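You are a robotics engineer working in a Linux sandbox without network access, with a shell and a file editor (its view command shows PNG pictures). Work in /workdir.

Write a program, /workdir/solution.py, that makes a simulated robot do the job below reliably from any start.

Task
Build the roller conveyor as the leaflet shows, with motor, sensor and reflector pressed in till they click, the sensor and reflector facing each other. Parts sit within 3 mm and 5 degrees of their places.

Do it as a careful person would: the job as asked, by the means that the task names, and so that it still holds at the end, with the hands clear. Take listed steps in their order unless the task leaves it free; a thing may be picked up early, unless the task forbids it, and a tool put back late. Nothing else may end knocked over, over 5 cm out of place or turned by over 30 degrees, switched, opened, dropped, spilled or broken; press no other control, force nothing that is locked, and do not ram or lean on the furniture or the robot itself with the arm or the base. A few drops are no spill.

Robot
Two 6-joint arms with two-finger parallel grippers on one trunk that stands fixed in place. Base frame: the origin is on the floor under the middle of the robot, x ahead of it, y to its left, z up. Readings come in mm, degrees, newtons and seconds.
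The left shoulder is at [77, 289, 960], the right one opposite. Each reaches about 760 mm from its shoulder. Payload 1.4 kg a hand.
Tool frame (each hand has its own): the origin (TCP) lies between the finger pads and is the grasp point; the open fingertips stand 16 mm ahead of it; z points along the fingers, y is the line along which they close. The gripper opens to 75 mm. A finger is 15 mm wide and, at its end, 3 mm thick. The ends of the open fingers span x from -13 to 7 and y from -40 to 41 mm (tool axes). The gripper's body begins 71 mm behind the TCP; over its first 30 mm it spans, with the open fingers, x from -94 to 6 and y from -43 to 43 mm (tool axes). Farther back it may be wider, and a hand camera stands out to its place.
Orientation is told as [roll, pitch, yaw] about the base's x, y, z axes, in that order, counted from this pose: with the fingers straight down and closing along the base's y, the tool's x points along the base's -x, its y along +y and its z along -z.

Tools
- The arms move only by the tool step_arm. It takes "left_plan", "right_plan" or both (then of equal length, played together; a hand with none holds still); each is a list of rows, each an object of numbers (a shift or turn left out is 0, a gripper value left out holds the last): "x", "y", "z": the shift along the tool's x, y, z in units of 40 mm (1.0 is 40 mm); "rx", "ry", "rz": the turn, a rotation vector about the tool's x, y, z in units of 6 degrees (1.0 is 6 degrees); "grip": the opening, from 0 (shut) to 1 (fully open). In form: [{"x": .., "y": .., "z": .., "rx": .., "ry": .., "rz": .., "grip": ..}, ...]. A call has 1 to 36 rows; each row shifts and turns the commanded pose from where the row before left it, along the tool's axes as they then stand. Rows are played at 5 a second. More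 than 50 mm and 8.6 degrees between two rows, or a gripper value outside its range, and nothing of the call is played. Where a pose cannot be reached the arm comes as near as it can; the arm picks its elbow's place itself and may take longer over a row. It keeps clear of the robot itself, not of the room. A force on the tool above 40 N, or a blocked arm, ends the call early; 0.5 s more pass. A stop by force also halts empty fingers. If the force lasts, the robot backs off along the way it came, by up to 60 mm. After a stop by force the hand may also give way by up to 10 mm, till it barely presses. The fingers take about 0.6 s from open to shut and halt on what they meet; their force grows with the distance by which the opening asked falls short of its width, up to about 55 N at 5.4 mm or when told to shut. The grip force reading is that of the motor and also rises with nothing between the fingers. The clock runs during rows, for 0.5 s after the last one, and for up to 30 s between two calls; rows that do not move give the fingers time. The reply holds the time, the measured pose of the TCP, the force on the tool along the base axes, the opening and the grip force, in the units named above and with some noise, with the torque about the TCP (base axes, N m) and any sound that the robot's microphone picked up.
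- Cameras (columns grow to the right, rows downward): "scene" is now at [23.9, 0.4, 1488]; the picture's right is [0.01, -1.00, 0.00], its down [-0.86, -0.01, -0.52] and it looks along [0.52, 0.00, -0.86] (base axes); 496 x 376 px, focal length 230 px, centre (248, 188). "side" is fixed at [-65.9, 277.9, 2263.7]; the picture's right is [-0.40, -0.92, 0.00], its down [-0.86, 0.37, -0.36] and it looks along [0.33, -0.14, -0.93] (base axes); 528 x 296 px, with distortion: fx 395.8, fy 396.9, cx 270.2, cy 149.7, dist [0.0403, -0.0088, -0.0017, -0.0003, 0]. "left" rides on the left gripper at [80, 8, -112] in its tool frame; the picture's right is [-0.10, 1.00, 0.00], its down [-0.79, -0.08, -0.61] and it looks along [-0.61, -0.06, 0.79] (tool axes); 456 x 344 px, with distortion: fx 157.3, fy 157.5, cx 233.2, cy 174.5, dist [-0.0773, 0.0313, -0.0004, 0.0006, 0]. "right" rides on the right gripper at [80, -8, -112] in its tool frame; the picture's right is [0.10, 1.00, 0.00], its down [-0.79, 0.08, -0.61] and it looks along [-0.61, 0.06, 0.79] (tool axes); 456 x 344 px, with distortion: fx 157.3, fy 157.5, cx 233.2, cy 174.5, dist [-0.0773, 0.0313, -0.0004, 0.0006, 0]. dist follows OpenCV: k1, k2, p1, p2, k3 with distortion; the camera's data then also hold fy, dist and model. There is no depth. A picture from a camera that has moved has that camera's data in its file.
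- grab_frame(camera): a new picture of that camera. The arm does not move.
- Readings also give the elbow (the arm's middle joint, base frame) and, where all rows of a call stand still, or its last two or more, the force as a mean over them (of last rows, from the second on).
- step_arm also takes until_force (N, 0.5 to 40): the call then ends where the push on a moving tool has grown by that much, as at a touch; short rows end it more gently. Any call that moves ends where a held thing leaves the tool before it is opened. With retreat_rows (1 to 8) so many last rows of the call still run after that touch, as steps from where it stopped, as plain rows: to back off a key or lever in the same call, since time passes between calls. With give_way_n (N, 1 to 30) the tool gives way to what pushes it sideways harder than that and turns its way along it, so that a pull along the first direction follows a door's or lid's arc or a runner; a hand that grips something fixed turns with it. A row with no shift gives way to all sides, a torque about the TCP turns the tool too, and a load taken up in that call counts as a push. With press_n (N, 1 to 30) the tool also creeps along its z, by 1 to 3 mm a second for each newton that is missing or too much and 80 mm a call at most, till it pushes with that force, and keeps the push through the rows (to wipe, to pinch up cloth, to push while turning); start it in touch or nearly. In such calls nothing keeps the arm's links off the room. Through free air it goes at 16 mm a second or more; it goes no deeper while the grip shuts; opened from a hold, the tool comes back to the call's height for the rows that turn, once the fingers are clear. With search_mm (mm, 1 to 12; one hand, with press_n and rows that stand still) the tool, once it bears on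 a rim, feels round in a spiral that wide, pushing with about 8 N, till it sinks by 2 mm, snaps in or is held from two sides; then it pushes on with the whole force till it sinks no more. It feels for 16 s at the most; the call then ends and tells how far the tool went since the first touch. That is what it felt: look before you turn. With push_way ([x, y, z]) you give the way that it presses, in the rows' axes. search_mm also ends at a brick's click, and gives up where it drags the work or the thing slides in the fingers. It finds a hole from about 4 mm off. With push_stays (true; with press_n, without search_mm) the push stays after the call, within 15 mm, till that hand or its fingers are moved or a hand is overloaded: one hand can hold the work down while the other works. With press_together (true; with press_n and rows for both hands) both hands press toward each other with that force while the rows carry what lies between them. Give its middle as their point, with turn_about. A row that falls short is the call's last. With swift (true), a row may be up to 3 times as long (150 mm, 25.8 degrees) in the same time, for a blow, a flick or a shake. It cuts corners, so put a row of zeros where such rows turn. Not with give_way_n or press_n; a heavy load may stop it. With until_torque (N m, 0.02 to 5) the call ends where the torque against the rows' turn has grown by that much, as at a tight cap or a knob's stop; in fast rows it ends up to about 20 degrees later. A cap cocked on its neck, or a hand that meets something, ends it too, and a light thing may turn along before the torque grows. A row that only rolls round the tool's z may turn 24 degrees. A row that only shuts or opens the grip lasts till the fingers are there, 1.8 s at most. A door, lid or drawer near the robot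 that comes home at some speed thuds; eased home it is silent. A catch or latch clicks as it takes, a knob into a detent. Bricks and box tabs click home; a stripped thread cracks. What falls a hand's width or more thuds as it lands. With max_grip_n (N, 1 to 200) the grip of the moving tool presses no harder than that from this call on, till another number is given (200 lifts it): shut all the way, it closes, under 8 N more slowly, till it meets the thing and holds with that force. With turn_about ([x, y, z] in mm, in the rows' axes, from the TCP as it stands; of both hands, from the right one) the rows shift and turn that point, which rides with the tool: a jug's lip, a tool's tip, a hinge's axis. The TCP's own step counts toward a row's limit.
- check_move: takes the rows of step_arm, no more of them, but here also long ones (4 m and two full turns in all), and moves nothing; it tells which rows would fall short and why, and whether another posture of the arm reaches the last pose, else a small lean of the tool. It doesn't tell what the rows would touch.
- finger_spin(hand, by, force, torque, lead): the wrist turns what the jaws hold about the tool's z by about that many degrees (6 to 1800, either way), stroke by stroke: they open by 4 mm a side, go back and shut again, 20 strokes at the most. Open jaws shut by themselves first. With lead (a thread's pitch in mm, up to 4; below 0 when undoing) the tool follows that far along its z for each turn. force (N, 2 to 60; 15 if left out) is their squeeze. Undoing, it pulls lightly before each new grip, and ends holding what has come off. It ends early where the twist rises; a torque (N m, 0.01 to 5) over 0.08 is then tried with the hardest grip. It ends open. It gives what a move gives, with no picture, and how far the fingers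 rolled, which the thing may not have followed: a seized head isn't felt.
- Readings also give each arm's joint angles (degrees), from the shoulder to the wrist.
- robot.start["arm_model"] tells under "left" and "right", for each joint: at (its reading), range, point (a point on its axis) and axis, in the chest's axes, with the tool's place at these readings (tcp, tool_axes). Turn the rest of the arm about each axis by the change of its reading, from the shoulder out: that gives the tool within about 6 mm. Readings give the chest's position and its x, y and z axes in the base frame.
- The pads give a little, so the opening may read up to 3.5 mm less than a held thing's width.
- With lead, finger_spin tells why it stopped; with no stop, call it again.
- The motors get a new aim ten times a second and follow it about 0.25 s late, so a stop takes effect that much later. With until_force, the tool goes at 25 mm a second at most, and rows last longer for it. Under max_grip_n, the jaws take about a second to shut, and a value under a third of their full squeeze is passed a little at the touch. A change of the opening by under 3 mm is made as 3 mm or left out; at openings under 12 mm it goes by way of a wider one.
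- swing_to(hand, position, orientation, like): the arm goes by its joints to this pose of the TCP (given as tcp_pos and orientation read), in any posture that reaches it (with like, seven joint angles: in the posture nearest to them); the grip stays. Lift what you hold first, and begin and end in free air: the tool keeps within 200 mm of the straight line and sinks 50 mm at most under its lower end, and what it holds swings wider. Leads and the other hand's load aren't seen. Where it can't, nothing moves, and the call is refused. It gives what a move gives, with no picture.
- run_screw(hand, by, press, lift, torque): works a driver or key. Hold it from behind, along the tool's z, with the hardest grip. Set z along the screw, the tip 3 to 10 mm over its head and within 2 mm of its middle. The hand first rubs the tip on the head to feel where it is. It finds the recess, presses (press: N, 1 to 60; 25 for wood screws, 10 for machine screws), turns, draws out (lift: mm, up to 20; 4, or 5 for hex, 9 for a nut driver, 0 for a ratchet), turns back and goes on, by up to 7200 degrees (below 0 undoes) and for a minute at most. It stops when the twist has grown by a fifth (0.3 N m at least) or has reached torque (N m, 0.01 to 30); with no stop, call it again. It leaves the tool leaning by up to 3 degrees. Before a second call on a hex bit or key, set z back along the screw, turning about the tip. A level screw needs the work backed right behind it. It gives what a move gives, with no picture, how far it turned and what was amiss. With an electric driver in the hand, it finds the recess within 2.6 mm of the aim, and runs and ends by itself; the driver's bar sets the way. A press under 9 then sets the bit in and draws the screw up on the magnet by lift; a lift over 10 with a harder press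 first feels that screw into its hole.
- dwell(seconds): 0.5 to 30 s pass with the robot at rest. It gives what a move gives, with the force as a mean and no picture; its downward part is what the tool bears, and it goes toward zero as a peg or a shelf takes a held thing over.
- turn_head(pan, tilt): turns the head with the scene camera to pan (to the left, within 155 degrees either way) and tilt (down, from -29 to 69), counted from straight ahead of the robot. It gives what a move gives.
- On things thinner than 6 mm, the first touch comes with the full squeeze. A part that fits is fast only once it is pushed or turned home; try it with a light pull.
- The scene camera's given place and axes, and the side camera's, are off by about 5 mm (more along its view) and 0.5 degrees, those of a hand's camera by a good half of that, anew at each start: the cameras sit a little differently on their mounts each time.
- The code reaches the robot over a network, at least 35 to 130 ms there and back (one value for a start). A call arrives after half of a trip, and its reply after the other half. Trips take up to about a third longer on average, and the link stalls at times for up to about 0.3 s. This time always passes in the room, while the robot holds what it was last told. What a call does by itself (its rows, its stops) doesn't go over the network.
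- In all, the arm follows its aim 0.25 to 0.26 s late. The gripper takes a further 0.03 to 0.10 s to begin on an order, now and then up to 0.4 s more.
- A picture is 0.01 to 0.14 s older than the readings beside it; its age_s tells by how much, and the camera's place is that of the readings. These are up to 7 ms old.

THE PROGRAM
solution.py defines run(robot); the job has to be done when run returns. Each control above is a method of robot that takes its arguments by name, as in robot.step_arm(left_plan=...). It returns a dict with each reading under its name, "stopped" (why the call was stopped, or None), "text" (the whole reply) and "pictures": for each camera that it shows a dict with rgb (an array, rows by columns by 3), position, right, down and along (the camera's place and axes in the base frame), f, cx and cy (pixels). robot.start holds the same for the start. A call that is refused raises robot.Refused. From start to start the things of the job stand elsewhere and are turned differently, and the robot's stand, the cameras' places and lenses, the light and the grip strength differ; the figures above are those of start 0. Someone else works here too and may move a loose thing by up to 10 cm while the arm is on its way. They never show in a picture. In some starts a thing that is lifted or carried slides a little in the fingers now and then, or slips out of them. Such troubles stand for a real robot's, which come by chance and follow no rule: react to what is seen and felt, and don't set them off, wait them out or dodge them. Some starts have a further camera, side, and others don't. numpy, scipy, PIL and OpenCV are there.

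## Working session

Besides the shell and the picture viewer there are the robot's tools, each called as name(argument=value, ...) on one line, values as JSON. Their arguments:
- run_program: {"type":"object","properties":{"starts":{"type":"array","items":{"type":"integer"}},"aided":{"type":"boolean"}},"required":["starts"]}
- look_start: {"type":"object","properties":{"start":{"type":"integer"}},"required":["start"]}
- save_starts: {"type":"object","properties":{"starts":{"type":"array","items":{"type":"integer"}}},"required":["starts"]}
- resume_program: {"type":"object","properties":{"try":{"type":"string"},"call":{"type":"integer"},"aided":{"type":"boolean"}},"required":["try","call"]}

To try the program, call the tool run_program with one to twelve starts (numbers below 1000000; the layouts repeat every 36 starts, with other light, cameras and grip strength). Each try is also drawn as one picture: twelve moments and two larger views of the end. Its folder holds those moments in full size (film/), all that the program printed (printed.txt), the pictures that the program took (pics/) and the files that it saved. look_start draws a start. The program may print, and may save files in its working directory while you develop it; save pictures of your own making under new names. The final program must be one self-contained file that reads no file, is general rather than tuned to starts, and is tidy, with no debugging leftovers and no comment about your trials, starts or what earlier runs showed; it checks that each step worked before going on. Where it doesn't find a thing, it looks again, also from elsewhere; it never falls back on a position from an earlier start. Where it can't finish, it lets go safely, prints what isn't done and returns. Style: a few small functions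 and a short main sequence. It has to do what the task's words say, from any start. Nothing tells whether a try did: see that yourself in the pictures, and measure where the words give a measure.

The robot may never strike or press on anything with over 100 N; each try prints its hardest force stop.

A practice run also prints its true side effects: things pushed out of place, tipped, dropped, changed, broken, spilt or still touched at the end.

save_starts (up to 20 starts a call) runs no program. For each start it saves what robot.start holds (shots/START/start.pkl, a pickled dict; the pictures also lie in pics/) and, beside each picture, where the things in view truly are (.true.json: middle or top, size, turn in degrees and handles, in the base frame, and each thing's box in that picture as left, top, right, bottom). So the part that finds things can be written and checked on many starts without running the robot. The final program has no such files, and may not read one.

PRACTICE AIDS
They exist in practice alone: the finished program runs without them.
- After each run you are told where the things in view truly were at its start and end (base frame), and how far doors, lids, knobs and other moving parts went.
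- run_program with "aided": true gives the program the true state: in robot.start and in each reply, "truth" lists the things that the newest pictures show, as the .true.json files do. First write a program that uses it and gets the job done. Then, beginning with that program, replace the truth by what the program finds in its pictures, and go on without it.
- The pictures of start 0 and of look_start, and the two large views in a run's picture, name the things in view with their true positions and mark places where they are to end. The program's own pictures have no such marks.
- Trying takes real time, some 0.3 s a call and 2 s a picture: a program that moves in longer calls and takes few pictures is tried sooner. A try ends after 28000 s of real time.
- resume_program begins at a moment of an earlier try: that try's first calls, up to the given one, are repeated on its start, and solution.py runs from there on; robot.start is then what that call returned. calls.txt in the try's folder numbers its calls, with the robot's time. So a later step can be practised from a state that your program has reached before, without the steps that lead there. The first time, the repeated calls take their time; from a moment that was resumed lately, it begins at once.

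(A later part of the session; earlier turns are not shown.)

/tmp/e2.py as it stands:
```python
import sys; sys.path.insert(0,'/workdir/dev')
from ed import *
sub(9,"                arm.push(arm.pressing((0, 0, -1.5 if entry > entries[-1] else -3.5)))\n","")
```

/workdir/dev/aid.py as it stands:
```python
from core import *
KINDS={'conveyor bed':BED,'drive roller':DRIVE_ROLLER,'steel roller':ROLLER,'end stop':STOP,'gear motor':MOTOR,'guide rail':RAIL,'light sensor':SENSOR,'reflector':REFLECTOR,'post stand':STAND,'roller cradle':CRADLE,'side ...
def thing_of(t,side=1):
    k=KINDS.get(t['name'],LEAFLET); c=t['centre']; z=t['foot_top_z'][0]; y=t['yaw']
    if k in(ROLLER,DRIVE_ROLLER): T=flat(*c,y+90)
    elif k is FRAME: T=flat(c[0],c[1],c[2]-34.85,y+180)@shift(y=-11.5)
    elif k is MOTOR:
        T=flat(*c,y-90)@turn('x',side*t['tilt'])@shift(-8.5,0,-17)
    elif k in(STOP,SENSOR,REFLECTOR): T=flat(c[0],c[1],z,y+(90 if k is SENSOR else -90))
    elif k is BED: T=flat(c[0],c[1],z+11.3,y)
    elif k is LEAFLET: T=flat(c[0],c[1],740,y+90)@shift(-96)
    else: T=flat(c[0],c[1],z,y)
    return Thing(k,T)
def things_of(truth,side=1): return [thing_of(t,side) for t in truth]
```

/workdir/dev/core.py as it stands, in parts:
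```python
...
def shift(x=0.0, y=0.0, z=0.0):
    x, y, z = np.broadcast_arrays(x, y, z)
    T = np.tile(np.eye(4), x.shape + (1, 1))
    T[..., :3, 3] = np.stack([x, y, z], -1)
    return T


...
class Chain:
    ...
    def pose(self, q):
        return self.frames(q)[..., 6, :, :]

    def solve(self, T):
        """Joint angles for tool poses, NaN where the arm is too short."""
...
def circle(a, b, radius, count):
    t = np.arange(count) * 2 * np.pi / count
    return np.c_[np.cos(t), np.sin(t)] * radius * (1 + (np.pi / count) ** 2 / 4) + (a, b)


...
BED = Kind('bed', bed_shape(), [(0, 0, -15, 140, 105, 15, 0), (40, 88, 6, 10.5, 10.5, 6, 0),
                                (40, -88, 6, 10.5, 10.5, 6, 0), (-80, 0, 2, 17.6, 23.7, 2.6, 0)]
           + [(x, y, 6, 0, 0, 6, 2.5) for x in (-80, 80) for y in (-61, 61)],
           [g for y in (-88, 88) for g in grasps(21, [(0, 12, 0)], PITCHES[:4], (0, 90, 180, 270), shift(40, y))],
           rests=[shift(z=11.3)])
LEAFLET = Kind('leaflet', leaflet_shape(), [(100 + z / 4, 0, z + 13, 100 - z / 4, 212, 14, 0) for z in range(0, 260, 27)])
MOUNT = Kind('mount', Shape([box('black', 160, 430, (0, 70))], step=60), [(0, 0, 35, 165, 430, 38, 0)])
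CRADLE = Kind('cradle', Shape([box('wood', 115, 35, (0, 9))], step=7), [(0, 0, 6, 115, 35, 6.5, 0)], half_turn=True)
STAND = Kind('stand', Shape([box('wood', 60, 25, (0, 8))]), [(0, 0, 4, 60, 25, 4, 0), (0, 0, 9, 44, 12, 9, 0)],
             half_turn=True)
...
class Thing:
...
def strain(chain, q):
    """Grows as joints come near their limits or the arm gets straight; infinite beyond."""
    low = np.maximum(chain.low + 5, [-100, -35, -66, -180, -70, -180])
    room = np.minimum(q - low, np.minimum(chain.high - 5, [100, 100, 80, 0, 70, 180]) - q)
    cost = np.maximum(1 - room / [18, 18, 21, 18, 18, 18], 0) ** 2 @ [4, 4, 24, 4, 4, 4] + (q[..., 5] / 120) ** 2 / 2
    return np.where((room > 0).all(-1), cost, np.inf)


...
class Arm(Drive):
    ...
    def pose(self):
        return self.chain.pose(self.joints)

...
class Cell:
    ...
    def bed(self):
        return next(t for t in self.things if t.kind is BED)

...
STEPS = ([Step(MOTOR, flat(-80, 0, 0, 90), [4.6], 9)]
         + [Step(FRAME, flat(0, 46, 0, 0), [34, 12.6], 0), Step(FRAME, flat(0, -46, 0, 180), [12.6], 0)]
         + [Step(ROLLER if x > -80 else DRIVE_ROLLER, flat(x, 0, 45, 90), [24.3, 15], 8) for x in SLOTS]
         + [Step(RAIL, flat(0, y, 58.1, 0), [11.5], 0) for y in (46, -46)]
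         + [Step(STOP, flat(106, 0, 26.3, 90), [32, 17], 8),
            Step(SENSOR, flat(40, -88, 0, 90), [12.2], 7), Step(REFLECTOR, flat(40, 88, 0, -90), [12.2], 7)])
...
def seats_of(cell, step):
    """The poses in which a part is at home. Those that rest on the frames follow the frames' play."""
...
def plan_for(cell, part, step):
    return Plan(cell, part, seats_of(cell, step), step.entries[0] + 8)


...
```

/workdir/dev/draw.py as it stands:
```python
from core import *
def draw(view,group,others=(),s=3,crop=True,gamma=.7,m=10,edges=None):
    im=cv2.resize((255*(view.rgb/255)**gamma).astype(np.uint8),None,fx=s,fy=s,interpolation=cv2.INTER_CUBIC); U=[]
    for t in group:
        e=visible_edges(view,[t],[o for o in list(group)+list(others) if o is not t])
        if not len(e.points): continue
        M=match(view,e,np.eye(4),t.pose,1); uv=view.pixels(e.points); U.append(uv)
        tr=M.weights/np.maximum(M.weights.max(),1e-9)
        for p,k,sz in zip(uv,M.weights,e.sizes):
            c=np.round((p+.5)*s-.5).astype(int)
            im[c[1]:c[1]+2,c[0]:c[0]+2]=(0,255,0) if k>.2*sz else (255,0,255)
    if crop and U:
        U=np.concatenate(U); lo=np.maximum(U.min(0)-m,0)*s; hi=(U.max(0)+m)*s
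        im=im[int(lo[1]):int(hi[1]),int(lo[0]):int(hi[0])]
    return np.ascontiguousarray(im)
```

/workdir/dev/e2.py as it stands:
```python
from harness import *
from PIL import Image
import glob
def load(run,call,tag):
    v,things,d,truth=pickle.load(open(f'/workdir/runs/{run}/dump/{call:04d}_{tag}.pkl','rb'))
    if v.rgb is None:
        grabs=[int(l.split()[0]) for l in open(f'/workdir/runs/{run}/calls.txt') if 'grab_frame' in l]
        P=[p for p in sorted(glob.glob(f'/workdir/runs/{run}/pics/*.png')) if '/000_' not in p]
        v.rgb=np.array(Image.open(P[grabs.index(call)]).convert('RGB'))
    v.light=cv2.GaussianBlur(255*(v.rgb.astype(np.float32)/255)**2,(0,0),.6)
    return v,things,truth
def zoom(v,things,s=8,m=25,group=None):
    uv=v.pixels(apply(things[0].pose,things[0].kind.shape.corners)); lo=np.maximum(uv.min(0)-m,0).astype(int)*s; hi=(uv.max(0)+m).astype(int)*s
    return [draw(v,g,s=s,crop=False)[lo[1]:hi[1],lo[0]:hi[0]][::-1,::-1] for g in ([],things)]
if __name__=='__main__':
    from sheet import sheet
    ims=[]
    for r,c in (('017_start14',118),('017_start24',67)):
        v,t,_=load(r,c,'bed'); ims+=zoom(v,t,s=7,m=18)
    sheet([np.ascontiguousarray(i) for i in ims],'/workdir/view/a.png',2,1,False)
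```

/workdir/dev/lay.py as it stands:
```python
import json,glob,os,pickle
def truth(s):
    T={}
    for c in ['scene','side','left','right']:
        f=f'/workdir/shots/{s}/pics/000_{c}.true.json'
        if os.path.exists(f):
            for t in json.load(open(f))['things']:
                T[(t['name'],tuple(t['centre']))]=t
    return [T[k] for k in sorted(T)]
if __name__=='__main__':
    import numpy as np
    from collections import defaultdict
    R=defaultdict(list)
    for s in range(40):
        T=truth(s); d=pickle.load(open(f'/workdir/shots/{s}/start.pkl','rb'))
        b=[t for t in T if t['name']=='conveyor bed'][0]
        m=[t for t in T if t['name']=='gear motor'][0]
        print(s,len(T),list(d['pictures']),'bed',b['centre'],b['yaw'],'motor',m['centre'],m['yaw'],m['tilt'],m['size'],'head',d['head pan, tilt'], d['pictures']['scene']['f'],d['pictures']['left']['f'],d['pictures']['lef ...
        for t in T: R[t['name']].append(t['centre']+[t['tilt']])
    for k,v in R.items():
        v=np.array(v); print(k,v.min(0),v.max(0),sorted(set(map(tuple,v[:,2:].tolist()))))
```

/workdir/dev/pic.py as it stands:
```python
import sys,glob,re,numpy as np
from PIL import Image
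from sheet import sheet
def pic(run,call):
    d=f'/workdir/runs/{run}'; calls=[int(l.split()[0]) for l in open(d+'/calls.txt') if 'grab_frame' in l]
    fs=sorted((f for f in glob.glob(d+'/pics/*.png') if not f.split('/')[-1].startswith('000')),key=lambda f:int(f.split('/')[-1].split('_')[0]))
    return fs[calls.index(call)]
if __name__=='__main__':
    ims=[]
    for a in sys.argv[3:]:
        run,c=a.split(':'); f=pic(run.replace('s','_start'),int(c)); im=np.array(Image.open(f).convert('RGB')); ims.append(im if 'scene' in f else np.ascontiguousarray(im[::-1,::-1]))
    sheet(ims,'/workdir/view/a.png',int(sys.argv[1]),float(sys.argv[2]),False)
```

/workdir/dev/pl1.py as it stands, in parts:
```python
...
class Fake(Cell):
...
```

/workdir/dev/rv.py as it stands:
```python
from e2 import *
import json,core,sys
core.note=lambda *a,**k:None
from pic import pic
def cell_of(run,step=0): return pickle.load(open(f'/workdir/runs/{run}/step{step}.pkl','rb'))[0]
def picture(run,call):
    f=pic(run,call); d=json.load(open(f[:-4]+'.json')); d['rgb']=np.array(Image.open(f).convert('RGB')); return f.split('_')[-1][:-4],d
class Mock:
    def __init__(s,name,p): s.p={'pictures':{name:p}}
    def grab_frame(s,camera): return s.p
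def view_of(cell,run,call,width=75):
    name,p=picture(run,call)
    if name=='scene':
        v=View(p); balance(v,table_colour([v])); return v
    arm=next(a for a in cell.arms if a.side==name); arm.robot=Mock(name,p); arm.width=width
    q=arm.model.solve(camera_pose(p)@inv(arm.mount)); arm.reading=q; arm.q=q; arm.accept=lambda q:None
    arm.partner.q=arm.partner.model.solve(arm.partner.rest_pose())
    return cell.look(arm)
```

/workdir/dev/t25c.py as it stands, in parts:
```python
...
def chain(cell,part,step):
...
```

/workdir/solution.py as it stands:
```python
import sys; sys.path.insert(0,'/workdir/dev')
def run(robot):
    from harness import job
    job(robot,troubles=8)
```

```bash
cd /workdir; n=$(grep -n "def make_do" dev/final.py | cut -d: -f1); sed -n "$n,\$p" dev/final.py | tail -c +26001
```

```text
lope])]
        quality = refit(views, part, starts, seat, (2, 2, 2, 2, 2, 2), cell.besides(part)) if views else 1
        part.fitted = self.arm.clicked if part.kind in CLICKING else quality > 0.3 and distance(part.kind, part.pose, seat) < 7
        if part.fitted:
            part.pose = seat


def deliver(cell, arm, step):
    """Take the held part to its seat, or to a place on the table from which a better grasp leads there."""
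    part, plan = arm.load, plan_for(cell, arm.load, step)
    direct = plan.seating(arm, inv(arm.hold), opened(arm.width, 4), 0) + 5 * part.failed.count(arm.grasp)
    cell.use(arm)
    if direct.min() > REGRASP:
        places, onward, _ = plan.detours
        indirect = onward + putting(cell, arm, places)
        if (indirect < direct.min()).any():
            part.failed.append(arm.grasp)
            return set_down(cell, arm, places[indirect.argmin()])
    if np.isinf(direct.min()) and part.kind.falls:
        return hand_over(cell, arm, plan)
    if np.isinf(direct.min()):
        raise Trouble(f'no way to put the {part.kind.name} down')
    fitting = Fitting(cell, arm, step, direct.argmin())
    part.failed.append(arm.grasp)
    fitting.insert()
    if part.kind in CLICKING:
        fitting.press(arm.hold[:3, 3], 12, 18)
    let_go(cell, arm)
    if part.kind in CLICKING and not arm.clicked:
        fitting.poke()
    fitting.check()


def take_hold(cell, take, thing):
    """Shut the fingers on a thing of the assembly. Return where that arm found the grasp."""
    arm = cell.use(take.arm)
    hover_over(arm, take.tool, 45, take.opening, cell.things)
    for height in (20, 0):
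        tool = inv(sight_assembly(cell, arm, thing)[1]) @ take.tool
        lower(arm, tool, height)
        arm.settle(arm.over(tool, height), 2)
    arm.grip(0)
    return tool


def sight_slots(cell, parts):
    """Measure from near by how far some parts that lie in the frames' slots have slid to a side."""
    points, axis = np.concatenate([t.spots() for t in parts]), cell.bed.pose[:3, 1]
    options = [(*viewpoint(arm, points, 165, cell.things, cell.besides(*parts), across=axis), arm) for arm in cell.arms]
    pose, cost, arm = min(options, key=lambda option: option[1] + 2 * option[2].parked)
    if np.isfinite(cost):
        cell.use(arm).travel(pose, cell.things, 75)
        view = sight_assembly(cell, arm, parts[-1])[0]
        for part in parts:
            part.pose = fit([view], [part], part.pose, (9, 0.5, 0.3, 0.1, 0.2, 0.3), FINE[1:], cell.besides(part)).motion @ part.pose
    offsets = [(t.middle - cell.bed.middle) @ axis for t in parts]
    return np.array(offsets)


def true_up(cell, kinds):
    """Shift the fitted parts of these kinds that lie too far to a side back to the middle."""
    parts = [t for t in cell.assembly if t.kind in kinds]
    for _ in range(4):
        offsets = sight_slots(cell, parts)
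        part, offset = max(zip(parts, offsets), key=lambda pair: abs(pair[1]))
        if abs(offset) < 1.7:
            return
        take = best_take(cell.arms, part, (0, 0), cell.besides(part), give(LEANS if part.kind in ROLLERS else [0]))
        if take.cost > AWKWARD:
            return
        arm, back = take.arm, shift(*-np.clip(offset, -2.4, 2.4) * cell.bed.pose[:3, 1])
        take_hold(cell, take, part)
        arm.relax()
        goal = shift(z=0.5) @ back @ sight_assembly(cell, arm, part)[1] @ arm.pose
        for within in (0, 0.9, 1.2):
            arm.nudge(inv(sight_assembly(cell, arm, part)[1]) @ goal, part.middle, within, (30, 30, 30))
        part.pose = back @ part.pose
        release(arm)


def draw_nearer(cell, step):
    """If a seat lies at the end of the arms' reach, drag the bed a little nearer by one of its sockets."""
    bed, ways = cell.bed, shift(*np.r_[[(0, 0)], circle(0, 0, 28, 12)].T)
    upright = np.abs(step.kind.grips[:, 2, 1]) < 0.1
    tools = ways[:, None, None] @ seats_of(cell, step)[:, None] @ step.kind.grips[upright]
    cost = np.min([np.minimum(strain(arm.chain, arm.chain.solve(tools)) + step.kind.costs[upright], 40)
                   + norm(tools[..., :3, 3] - arm.chain.base, axis=-1) / 200 for arm in cell.arms], (0, 2, 3))
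    cost[1:][clearance(moved(ways[1:] @ bed.pose, BED.balls), cell.besides(*cell.assembly), 0) < 15] = np.inf
    if cost[0] < 7 or cost.argmin() == 0:
        return
    way = ways[cost.argmin(), :3, 3]
    crosswise = 20 * (1 + (bed.pose @ BED.grips)[:, :3, 2] @ way / norm(way))      # the wrist bends under such a pull
    take = best_take(cell.arms, bed, (crosswise, crosswise), cell.besides(bed))
    if take.tool is not None:
        arm, tool = take.arm, take_hold(cell, take, bed)
        for force in range(0, 22, 3):
            if abs(arm.width - BED.widths[0]) < 4 and (arm.pose - tool)[:3, 3] @ way < 0.8 * way @ way:
                arm.glide([shift(*way) @ tool], arm.bend(force * (0.8 * way / norm(way) + [0, 0, 0.6]), np.zeros(3)))
        release(arm)
        cell.follow_bed()


def recover(cell):
    """After a mishap: get the hands up, keep in them only what is really there, and see where the bed is."""
    for arm in cell.arms:
        if arm.load:
            arm.load.pose = arm.held
        if arm.pose[2, 3] < TABLE + 130:
            arm.bias, arm.lost = np.zeros(6), True
            arm.relax()
            if not arm.load and arm.width < 70:
                arm.grip(opened(arm.width, 5))
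            arm.rise(60)
        if arm.load:
            arm.grip(0)
        if arm.load and arm.width < 1.5:
            cell.lose(arm.load)
            arm.load = None
    cell.follow_bed()
    cell.doubt_holders()
    cell.shaken = False


def advance(cell, step):
    """Get a part for this step, unless a hand holds one, and take it one stage on."""
    arm = next((arm for arm in cell.arms if arm.load), None)
    if not arm:
        cell.complete(step.kind)
        draw_nearer(cell, step)
        arm = pick(cell, *choose(cell, step))
    if arm.load.kind is step.kind:
        deliver(cell, arm, step)
    else:
        put_aside(cell, arm, cell.loose(step.kind))


def install(cell, step):
    """Work at a step, and over its mishaps, till its part is in its place."""
    goal = len(cell.assembly) + 1
    for _ in range(14):
        try:
            if cell.shaken:
                recover(cell)
            if len(cell.assembly) < goal:
                advance(cell, step)
            if len(cell.assembly) == goal:
                for kinds in ROLLERS, [STOP]:
                    if step.kind in kinds:
                        true_up(cell, kinds)
                return
        except Trouble as trouble:
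            print('trying again:', trouble)
            cell.mishaps, cell.shaken = cell.mishaps + 1, True
    if len(cell.assembly) < goal:
        raise Trouble(f'the {step.kind.name} is not in its place')


def put_away(cell):
    """Set down whatever is still in a hand, and park the arms."""
    for arm in [arm for arm in cell.arms if arm.load] * 3:
        with contextlib.suppress(Trouble):
            recover(cell)
            if arm.load:
                put_aside(cell, arm)
    for arm in cell.arms * 2:
        with contextlib.suppress(Trouble):
            cell.use(arm)


def run(robot):
    cell = Cell(robot)
    try:
        get_to_know(cell)
        for step in STEPS:
            install(cell, step)
        print('the conveyor is built')
    except Trouble as trouble:
        print('not finished:', trouble)
    put_away(cell)
```

```bash
cd /workdir/dev; cat t4.py; cat harness.py | head -90; cat en1.py; ls ../shots | wc -l; ls ../shots | tr '\n' ' '
```

```text
from rv import *
np.set_printoptions(linewidth=200,suppress=True,precision=1)
c,part,truth=pickle.load(open(f'/workdir/runs/036_start151/dump/0728_take.pkl','rb'))
step=STEPS[10]; plan=plan_for(c,part,step)
print('seated',plan.seated.min(1)); print('free take',[best_take([a],part,(0,),c.besides(part)).cost for a in c.arms])
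pl,on,held=plan.detours; print(len(pl),np.isfinite(on).sum(),held.min(1))
S=seats_of(c,step); tools=S[:,None]@STOP.grips
for a in c.arms:
    q=a.chain.solve(tools); st=strain(a.chain,q); print(a.side,'strain',st.min(),np.isfinite(st).sum())
    i=np.argwhere(np.isfinite(st))
    for k in i[np.argsort(st[tuple(i.T)])[:6]]:
        B=arm_balls(a.chain,q[tuple(k)][None],opened(STOP.widths[k[1]][None],4)); g=[(round(clearance(B,[t],0)[0],1),t.kind.name) for t in plan.things]; print(k,round(st[tuple(k)],1),q[tuple(k)],min(g))
print(c.bed.pose[:3,3],[ (t.kind.name,t.pose[:3,3].round(),round(yaw_of(t.pose))) for t in c.things if t.kind is LEAFLET])
import os; os.environ['OMP_NUM_THREADS']=os.environ['OPENBLAS_NUM_THREADS']='1'
START=int(os.getcwd().split('start')[-1].split('_')[0]) if 'start' in os.getcwd() else -1
import pickle,time,core,traceback,copyreg
from aid import *
from draw import draw
from PIL import Image
KN={k.name:k for k in vars(core).values() if isinstance(k,Kind)}
def kind_named(n): return KN[n]
copyreg.pickle(Kind,lambda k:(kind_named,(k.name,)))
class Rec:
    def __init__(s,r,n=0): s.r=r; s.start=r.start; s.Refused=r.Refused; s.n=n; s.t=0; s.truth=[]; s.pic=None
    def __reduce__(s): return (str,('robot',))
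    def __getattr__(s,k):
        def f(**a):
            r=getattr(s.r,k)(**a); s.n+=1; s.t=r.get('time_s',s.t)
            if k=='grab_frame': s.truth=r.get('truth') or []
            x=r['text']
            odd=[l for l in x.splitlines() if l.strip() and not l.startswith(('left_','right_','chest','head pan','time','left joints','right joints','stops so far'))]
            if odd and k!='grab_frame': core.note('EVENT',k,odd)
            return r
        return f
def fmt(a):
    if isinstance(a,np.ndarray):
        if a.shape==(6,): a=np.r_[a[:3],np.degrees(a[3:])]
        return '['+' '.join(f'{v:.1f}' for v in a.ravel())+']'
    if isinstance(a,(float,np.floating)): return f'{a:.2f}'
    if isinstance(a,list): return '['+' '.join(map(fmt,a))+']'
    return str(a)
def setup(robot,n=0):
    R=Rec(robot,n); f=open('notes.txt','w'); os.makedirs('ov',exist_ok=True); os.makedirs('dump',exist_ok=True)
    def note(*a,truth=None,view=None,dump=None,seek=None):
        if seek:
            V=[copy.copy(v) for v in seek[0]]
            for v in V: v.light=v.tones=None
            pickle.dump((V,*seek[1:],truth,R.truth),open(f'dump/{R.n:04d}_seek.pkl','wb'))
            a=a+(next((str((t['centre'],t['yaw'],t.get('tilt'))) for t in sorted(R.truth,key=lambda t:norm(np.array(t['centre'])-(truth.middle if truth else seek[2]))) if KINDS.get(t['name']) is seek[1]),'-'),truth.pose[2,:3] if truth else '')
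        s=' '.join(map(fmt,a))
        if truth is not None:
            C=[t for t in things_of(R.truth) if t.kind is truth.kind]
            if C: s+=' off '+fmt(min((truth.middle-t.middle for t in C),key=norm))
        if view is not None and a[0] in('bed','both','check'):
            T=things_of(R.truth); part=view[1][0]; bed=next(t for t in view[1] if t.kind is BED)
            tb=[t for t in T if t.kind is BED]; tp=[t for t in T if t.kind is part.kind]
            if tb and tp:
                tp=min(tp,key=lambda t:norm(t.middle-part.middle)); t=apply(inv(tb[0].pose),tp.middle[None])[0]
                s+=' true '+fmt(t)+' err '+fmt(apply(inv(bed.pose),part.middle[None])[0]-t)
        if view is not None and a[0]=='slots':
            T=things_of(R.truth); tb=[t for t in T if t.kind is BED]
            if tb: s+=' true '+fmt([float(apply(inv(tb[0].pose),t.middle[None])[0][1]) for t in sorted(T,key=lambda t:apply(inv(tb[0].pose),t.middle[None])[0][0]) if t.kind in(*ROLLERS,STOP) and norm(t.middle-tb[0].middle)<125 and t.middle[2]>785])+f' dist {norm(view[0].pose[:3,3]-view[1][0].middle):.0f}'
        if view is not None:
            try: Image.fromarray(draw(view[0],view[1],s=2,crop=False)[::-1,::-1]).save(f'ov/{R.n:04d}_{a[0]}.jpg',quality=88)
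            except Exception as e: s+=f' (draw {e})'
            v=copy.copy(view[0]); v.light=v.tones=None
            pickle.dump((v,view[1],dump,R.truth),open(f'dump/{R.n:04d}_{a[0]}.pkl','wb'))
        print(R.n,f'{R.t:.0f}s',s,file=f,flush=True)
    g=open('trace.txt','w')
    def trace(a,part,r):
        z=lambda v:' '.join(f'{x:.2f}' for x in v)
        print(R.n,a.side[0],len(part)-1,'q',z(a.q),'lag',z(a.aim-a.q),'bias',z(a.bias),'F',r[a.side+'_force'],'w',a.width,file=g,flush=True)
        if r['stopped'] or 'out of reach' in r['text']: print(part.round(1),file=g,flush=True)
    core.note=note; core.trace=trace; core.print=lambda *a:None; return R
def measure(cell,R):
    cell.overview(); T=things_of(R.truth); beds=[t for t in T if t.kind is BED]; out=[]
    if not beds: return
    for st in STEPS:
        seat=Thing(st.kind,beds[0].pose@st.seat); C=[(t,r) for t,r in zip(T,R.truth) if t.kind is st.kind]
        if not C: out.append(st.kind.name[-6:]+' ?'); continue
        t,r=min(C,key=lambda c:norm(c[0].middle-seat.middle)); d=(t.middle-seat.middle)@beds[0].pose[:3,:3]
        m=180 if st.kind.half_turn else 360; y=(yaw_of(t.pose)-yaw_of(seat.pose)+m/2)%m-m/2
        out.append(f'{st.kind.name[-6:]} {d[0]:.1f},{d[1]:.1f},{d[2]:.1f} y{y:.0f} t{r.get("tilt")}')
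    core.note('END',' | '.join(out))
def force_drops(R,steps,spread=50):
    rng=np.random.default_rng(START); insert=core.Fitting.insert; left=list(steps)
    def dropping(f):
        i=next(i for i,s in enumerate(STEPS) if s is f.step)
        if i not in left: return insert(f)
        left.remove(i); arm=f.arm
        for _ in range(50):
            P=shift(*rng.uniform(-spread,spread,2),rng.uniform(55,110))@f.seat@turn('z',rng.uniform(-30,30))
            if effort(arm,(P@inv(arm.hold))[None],75,f.cell.things,10)[0]<15 and clearance(moved(P,f.part.kind.balls),f.cell.things)>15: break
        arm.travel(P@inv(arm.hold),f.cell.things); arm.grip(75); core.note('DROP',f.part.kind.name,(inv(f.seat)@P)[:3,3]); raise Trouble('forced drop')
    core.Fitting.insert=dropping
def job(robot,resume=None,upto=13,troubles=4,skip=(),drops=()):
    if resume:
        cell,first,n=pickle.load(open(resume,'rb')); R=setup(robot,n); cell.robot=R; cell.shaken=False
        for a in cell.arms: a.robot=R
    else: R=setup(robot); cell=Cell(R); first=-1
    if drops: force_drops(R,drops)
    rec=core.recover; count=[0]
    def recover(c):
import sys,glob,re,numpy as np
for f in sorted(glob.glob(f'/workdir/runs/{sys.argv[1]}_start*/notes.txt')):
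    L=[l for l in open(f) if ' END ' in l]
    if not L: print(f.split('/')[-2],'-'); continue
    out=[]
    for p in L[0].split('END ')[1].split(' | '):
        m=re.search(r'(.*) (-?[\d.]+),(-?[\d.]+),(-?[\d.]+) y(-?\d+)',p)
        out.append(f'{np.linalg.norm([float(m[i]) for i in (2,3,4)]):.1f}' if m else '?')
    print(f.split('/')[-2],' '.join(out))
40
0 1 10 11 12 13 14 15 16 17 18 19 2 20 21 22 23 24 25 26 27 28 29 3 30 31 32 33 34 35 36 37 38 39 4 5 6 7 8 9 
```

```bash
cd /workdir/dev; cat aid.py | head -50; ls *.py | tr '\n' ' '; ls ../shots/7
```

```text
from core import *
KINDS={'conveyor bed':BED,'drive roller':DRIVE_ROLLER,'steel roller':ROLLER,'end stop':STOP,'gear motor':MOTOR,'guide rail':RAIL,'light sensor':SENSOR,'reflector':REFLECTOR,'post stand':STAND,'roller cradle':CRADLE,'side frame':FRAME}
def thing_of(t,side=1):
    k=KINDS.get(t['name'],LEAFLET); c=t['centre']; z=t['foot_top_z'][0]; y=t['yaw']
    if k in(ROLLER,DRIVE_ROLLER): T=flat(*c,y+90)
    elif k is FRAME: T=flat(c[0],c[1],c[2]-34.85,y+180)@shift(y=-11.5)
    elif k is MOTOR:
        T=flat(*c,y-90)@turn('x',side*t['tilt'])@shift(-8.5,0,-17)
    elif k in(STOP,SENSOR,REFLECTOR): T=flat(c[0],c[1],z,y+(90 if k is SENSOR else -90))
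    elif k is BED: T=flat(c[0],c[1],z+11.3,y)
    elif k is LEAFLET: T=flat(c[0],c[1],740,y+90)@shift(-96)
    else: T=flat(c[0],c[1],z,y)
    return Thing(k,T)
def things_of(truth,side=1): return [thing_of(t,side) for t in truth]
a1.py aid.py ax1.py ba.py bl.py bl2.py bl3.py build.py c1.py c2.py c3.py c4.py c5.py c6.py c7.py c8.py c9.py ce1.py ce2.py ce3.py ce4.py ce5.py ce6.py ck1.py close.py core.py d1.py d2.py d3.py d4.py d5.py d6.py d7.py d8.py data.py di1.py dr.py draw.py e1.py e2.py e3.py ed.py en1.py f1.py f2.py final.py fr1.py fr9.py ft1.py gr1.py harness.py k1.py k2.py kin.py lay.py lg.py lo1.py lo2.py m0.py m1.py m2.py m3.py m4.py m5.py m6.py mo1.py mo2.py mo3.py mo4.py mo5.py mo6.py ms1.py n1.py n2.py o1.py ph1.py pic.py pl1.py pl2.py pl3.py plot.py pr1.py pr2.py pr3.py probe.py probe2.py re1.py re2.py rec.py rf1.py ro1.py rs1.py rs2.py run_survey.py rv.py s1.py s2.py s3.py s4.py s5.py s6.py s7.py sc1.py sheet.py sk0.py sk1.py sk2.py sl1.py sl2.py sl3.py sm.py st1.py stub.py t1.py t13.py t2.py t25.py t25b.py t25c.py t3.py t30.py t4.py t5.py t6.py tr.py tu1.py tu2.py tu3.py tu4.py tv.py up.py v1.py v2.py v3.py v4.py vis.py wl1.py z.py pics
start.pkl
```

```bash
cd /workdir/dev; cat pl3.py; cat data.py | head -30; cat rv.py
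```

```text
from pl1 import *
import core
for s in range(36):
    cell=Fake(s); bed=cell.bed; out=[]
    for step in STEPS:
        ways=shift(*np.r_[[(0, 0)], circle(0, 0, 28, 12)].T)
        tools = ways[:, None, None] @ seats_of(cell, step)[:, None] @ step.kind.grips
        cost = np.min([np.minimum(strain(arm.chain, arm.chain.solve(tools)) + step.kind.costs, 40)+ norm(tools[..., :3, 3] - arm.chain.base, axis=-1) / 20 - 25 for arm in cell.arms], (0, 2, 3))
        out.append((cost[0],cost.min()))
    if max(out)[0]>3: print(s,' '.join(f'{c:.0f}/{d:.0f}' for c,d in out), best_take(cell.arms, bed, (0, 0), cell.besides(bed))[::2])
import pickle,sys,glob,time
from aid import *
FILES=sorted(glob.glob('/workdir/runs/01[35]_*/log.pkl'),key=lambda f:int(f.split('start')[1].split('/')[0]))
def load(f):
    d=pickle.load(open(f,'rb'))
    class R: start=d['start']; grab_frame=lambda s,camera:{'pictures':{camera:s.pic}}
    arms={}
    for h,e in zip(('left','right'),d['errors']):
        a=arms[h]=Arm(R(),h); a.errors=e; a.chain.place=a.model.place@twist(e[18:])
    V=[]
    for l in d['log']:
        if l['h']=='scene': v=View(l['pic'])
        else:
            a=arms[l['h']]; a.read(l['r']); a.robot.pic=l['pic']; v=a.look()
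        v.h,v.tag=l['h'],l['tag']; V.append(v)
    T={}
    for t in d['truth']+[t for l in d['log'][:30] for t in l['truth']]:
        if not any(k[0]==t['name'] and norm(np.subtract(k[1],t['centre']))<25 for k in T): T[t['name'],tuple(t['centre'])]=t
    return V,list(T.values()),arms
def true_things(V,T):
    for h in('scene','left','right'):
        w=table_colour([v for v in V if v.h==h and v.tag in('scene','bed')])
        for v in V:
            if v.h==h: balance(v,w)
    th=things_of(T); m=[i for i,t in enumerate(th) if t.kind is MOTOR][0]
    C=[thing_of(dict(T[m],yaw=T[m]['yaw']+a),side) for a in(0,90,180,270) for side in(1,-1)]; U=[v for v in V if v.tag in('motor','survey') and v.h=='right']
    S=[judge(U,MOTOR,c.pose,[])[1] for c in C]
    th[m]=C[np.argmax(S)]; true_things.S=f'{np.argmax(S)} {np.sort(S)[-2:].round(2)}'; return th
from e2 import *
import json,core,sys
core.note=lambda *a,**k:None
from pic import pic
def cell_of(run,step=0): return pickle.load(open(f'/workdir/runs/{run}/step{step}.pkl','rb'))[0]
def picture(run,call):
    f=pic(run,call); d=json.load(open(f[:-4]+'.json')); d['rgb']=np.array(Image.open(f).convert('RGB')); return f.split('_')[-1][:-4],d
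class Mock:
    def __init__(s,name,p): s.p={'pictures':{name:p}}
    def grab_frame(s,camera): return s.p
def view_of(cell,run,call,width=75):
    name,p=picture(run,call)
    if name=='scene':
        v=View(p); balance(v,table_colour([v])); return v
    arm=next(a for a in cell.arms if a.side==name); arm.robot=Mock(name,p); arm.width=width
    q=arm.model.solve(camera_pose(p)@inv(arm.mount)); arm.reading=q; arm.q=q; arm.accept=lambda q:None
    arm.partner.q=arm.partner.model.solve(arm.partner.rest_pose())
    return cell.look(arm)
```

```bash
cd /workdir/dev; cat pl1.py | head -30
cat > pl4.py <<'EOF'
from pl1 import *
import core
core.note=lambda *a,**k:None
for s in range(36):
    cell=Fake(s); bed=cell.bed; out=[]
    cell.things=[t for t in cell.things if t.kind in (BED,LEAFLET,MOUNT,CRADLE,STAND)]
    for step in STEPS:
        ways=shift(*np.r_[[(0, 0)], circle(0, 0, 28, 12)].T)
        upright = np.abs(step.kind.grips[:, 2, 1]) < 0.1
        tools = ways[:, None, None] @ seats_of(cell, step)[:, None] @ step.kind.grips[upright]
        cost = np.min([np.minimum(strain(arm.chain, arm.chain.solve(tools)) + step.kind.costs[upright], 40)+ norm(tools[..., :3, 3] - arm.chain.base, axis=-1) / 200 for arm in cell.arms], (0, 2, 3))
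        tag=''
        if cost[0]>=7 and cost.argmin():
            tag='D'
            for t in cell.assembly: t.pose=ways[cost.argmin()]@t.pose
        part=Thing(step.kind,bed.pose@step.seat); cell.things.append(part)
        p=plan_for(cell,part,step); out.append(f'{tag}{(p.seated+step.kind.costs).min():.0f}')
        part.fitted=True; part.seat=step.seat
    print(s,' '.join(out))
EOF
time python pl4.py
```

```text
import sys,pickle,time
from aid import *
from lay import truth
class Fake(Cell):
    def __init__(s,n):
        d=pickle.load(open(f'../shots/{n}/start.pkl','rb')); s.arms=[Arm(type('R',(),{'start':d})(),h) for h in('left','right')]
        th=things_of(truth(n),1-2*(n%2)); s.things=th; bed=s.bed
        v=View(d['pictures']['scene']); balance(v,table_colour([v])); s.rim=table_rim(v)
        if not any(t.kind is LEAFLET for t in th): th.append(Thing(LEAFLET,shift(max(bed.pose[0,3]+180,600),bed.pose[1,3],740)))
        x=min(s.rim[:,0].min(),262); s.rim=np.repeat(np.array([(x,-450,0),(900,-450,0),(900,650,0),(x,650,0)],float),20,0)
        th.append(Thing(MOUNT,shift(0,0,820)))
if __name__=='__main__':
  for s in map(int,sys.argv[1:]):
    cell=Fake(s); out=[]; t0=time.time(); bed=cell.bed
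    for step in STEPS:
        kind=step.kind; txt=''
        C=[t for t in cell.things if t.kind is kind and not t.fitted]
        if not C: out.append('-'); continue
        seated=plan_for(cell,C[0],step).seated
        part=min(C,key=lambda p:best_take(cell.arms,p,np.minimum(seated,REGRASP+3),cell.besides(p)).cost) if len(C)>1 else C[0]
        for i in range(4):
            plan=plan_for(cell,part,step); k=plan.take()
            if k.tool is None: txt+='INF'; break
            dg=gap(k.tool,part.pose@kind.grips[k.grasp])[1]
            ai=cell.arms.index(k.arm); txt+='LR'[ai]+(f'{k.cost:.0f}')+(f'^{dg:.0f}' if dg>1 else '')+(f'e{-k.arm.chain.solve(k.tool)[2]:.0f}' if k.arm.chain.solve(k.tool)[2]<-52 else '')
            c=plan.seated[ai,k.grasp]
            if c<REGRASP: break
            P,on,_=plan.detours; c2=on+effort(k.arm,P@kind.grips[k.grasp],opened(kind.widths[k.grasp],4),plan.things)
            if c<c2.min(): break
            part.pose=rested(kind,P[c2.argmin()],[])
0 0 0 0 0 0 0 0 0 1 0 0 0 1
1 0 0 0 0 0 0 0 0 0 0 0 0 0
2 0 0 0 0 0 0 0 0 0 0 0 0 1
3 0 0 0 0 0 0 0 0 0 0 0 0 1
4 0 1 0 0 0 0 0 0 2 0 0 0 1
5 0 0 0 0 0 0 0 0 0 0 0 0 0
6 0 0 0 0 0 0 0 0 0 0 0 0 0
7 0 0 0 0 0 0 0 0 0 0 D1 0 0
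8 0 0 0 0 0 0 0 0 0 0 0 0 0
9 0 0 0 0 0 0 0 0 0 0 0 0 1
10 0 0 0 0 0 0 0 0 0 0 1 0 0
11 0 0 0 0 0 0 0 0 0 0 0 0 0
12 0 1 0 0 0 0 0 0 1 0 0 0 2
13 0 0 0 0 0 0 0 0 0 0 0 2 0
14 0 1 0 0 0 0 0 0 2 0 1 0 2
15 0 0 2 0 0 0 0 0 0 2 0 2 0
16 0 0 0 0 0 0 0 0 0 0 0 0 0
17 0 0 0 0 0 0 0 0 0 0 0 0 0
18 0 0 0 0 0 0 0 0 0 0 0 0 1
19 0 0 0 0 0 0 0 0 0 0 0 0 1
20 0 0 0 0 0 0 0 0 0 0 0 0 0
21 0 0 0 0 0 0 0 0 0 0 0 0 0
22 0 0 0 0 0 0 0 0 0 0 0 0 1
23 0 2 0 0 0 0 0 0 2 0 0 0 3
24 0 1 0 0 0 0 0 0 1 0 0 0 1
25 0 0 0 0 0 0 0 0 0 0 2 0 0
26 0 0 0 0 0 0 0 0 0 0 0 0 0
27 0 1 0 0 0 0 0 0 2 0 0 0 2
28 2 0 0 2 0 0 0 0 1 0 0 0 0
29 0 0 0 0 0 0 0 0 0 0 0 0 1
30 0 0 0 0 0 0 0 0 0 0 0 0 0
31 0 0 0 0 0 0 0 0 0 0 0 0 0
32 0 0 0 0 0 0 0 0 0 0 0 0 1
33 0 0 0 0 0 0 0 0 0 0 0 0 0
34 0 0 0 0 0 0 0 0 0 0 0 0 0
35 0 1 0 0 0 0 0 0 1 0 0 0 1
real	2m44.294s
user	2m42.465s
sys	0m1.549s
```

```bash
cd /workdir; ls runs/036_start152 | head -30; cat runs/036_start152/printed.txt | tail -30; cp dev/final.py solution.py; python -c "import solution"; mkdir -p /tmp/src_037; cp src/*.py /tmp/src_037/
```

```text
calls.txt
dump
film
film.png
notes.txt
ov
pics
printed.txt
solution.py
step0.pkl
step1.pkl
step10.pkl
step11.pkl
step12.pkl
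step2.pkl
step3.pkl
step4.pkl
step5.pkl
step6.pkl
step7.pkl
step8.pkl
step9.pkl
trace.txt
built 329
```

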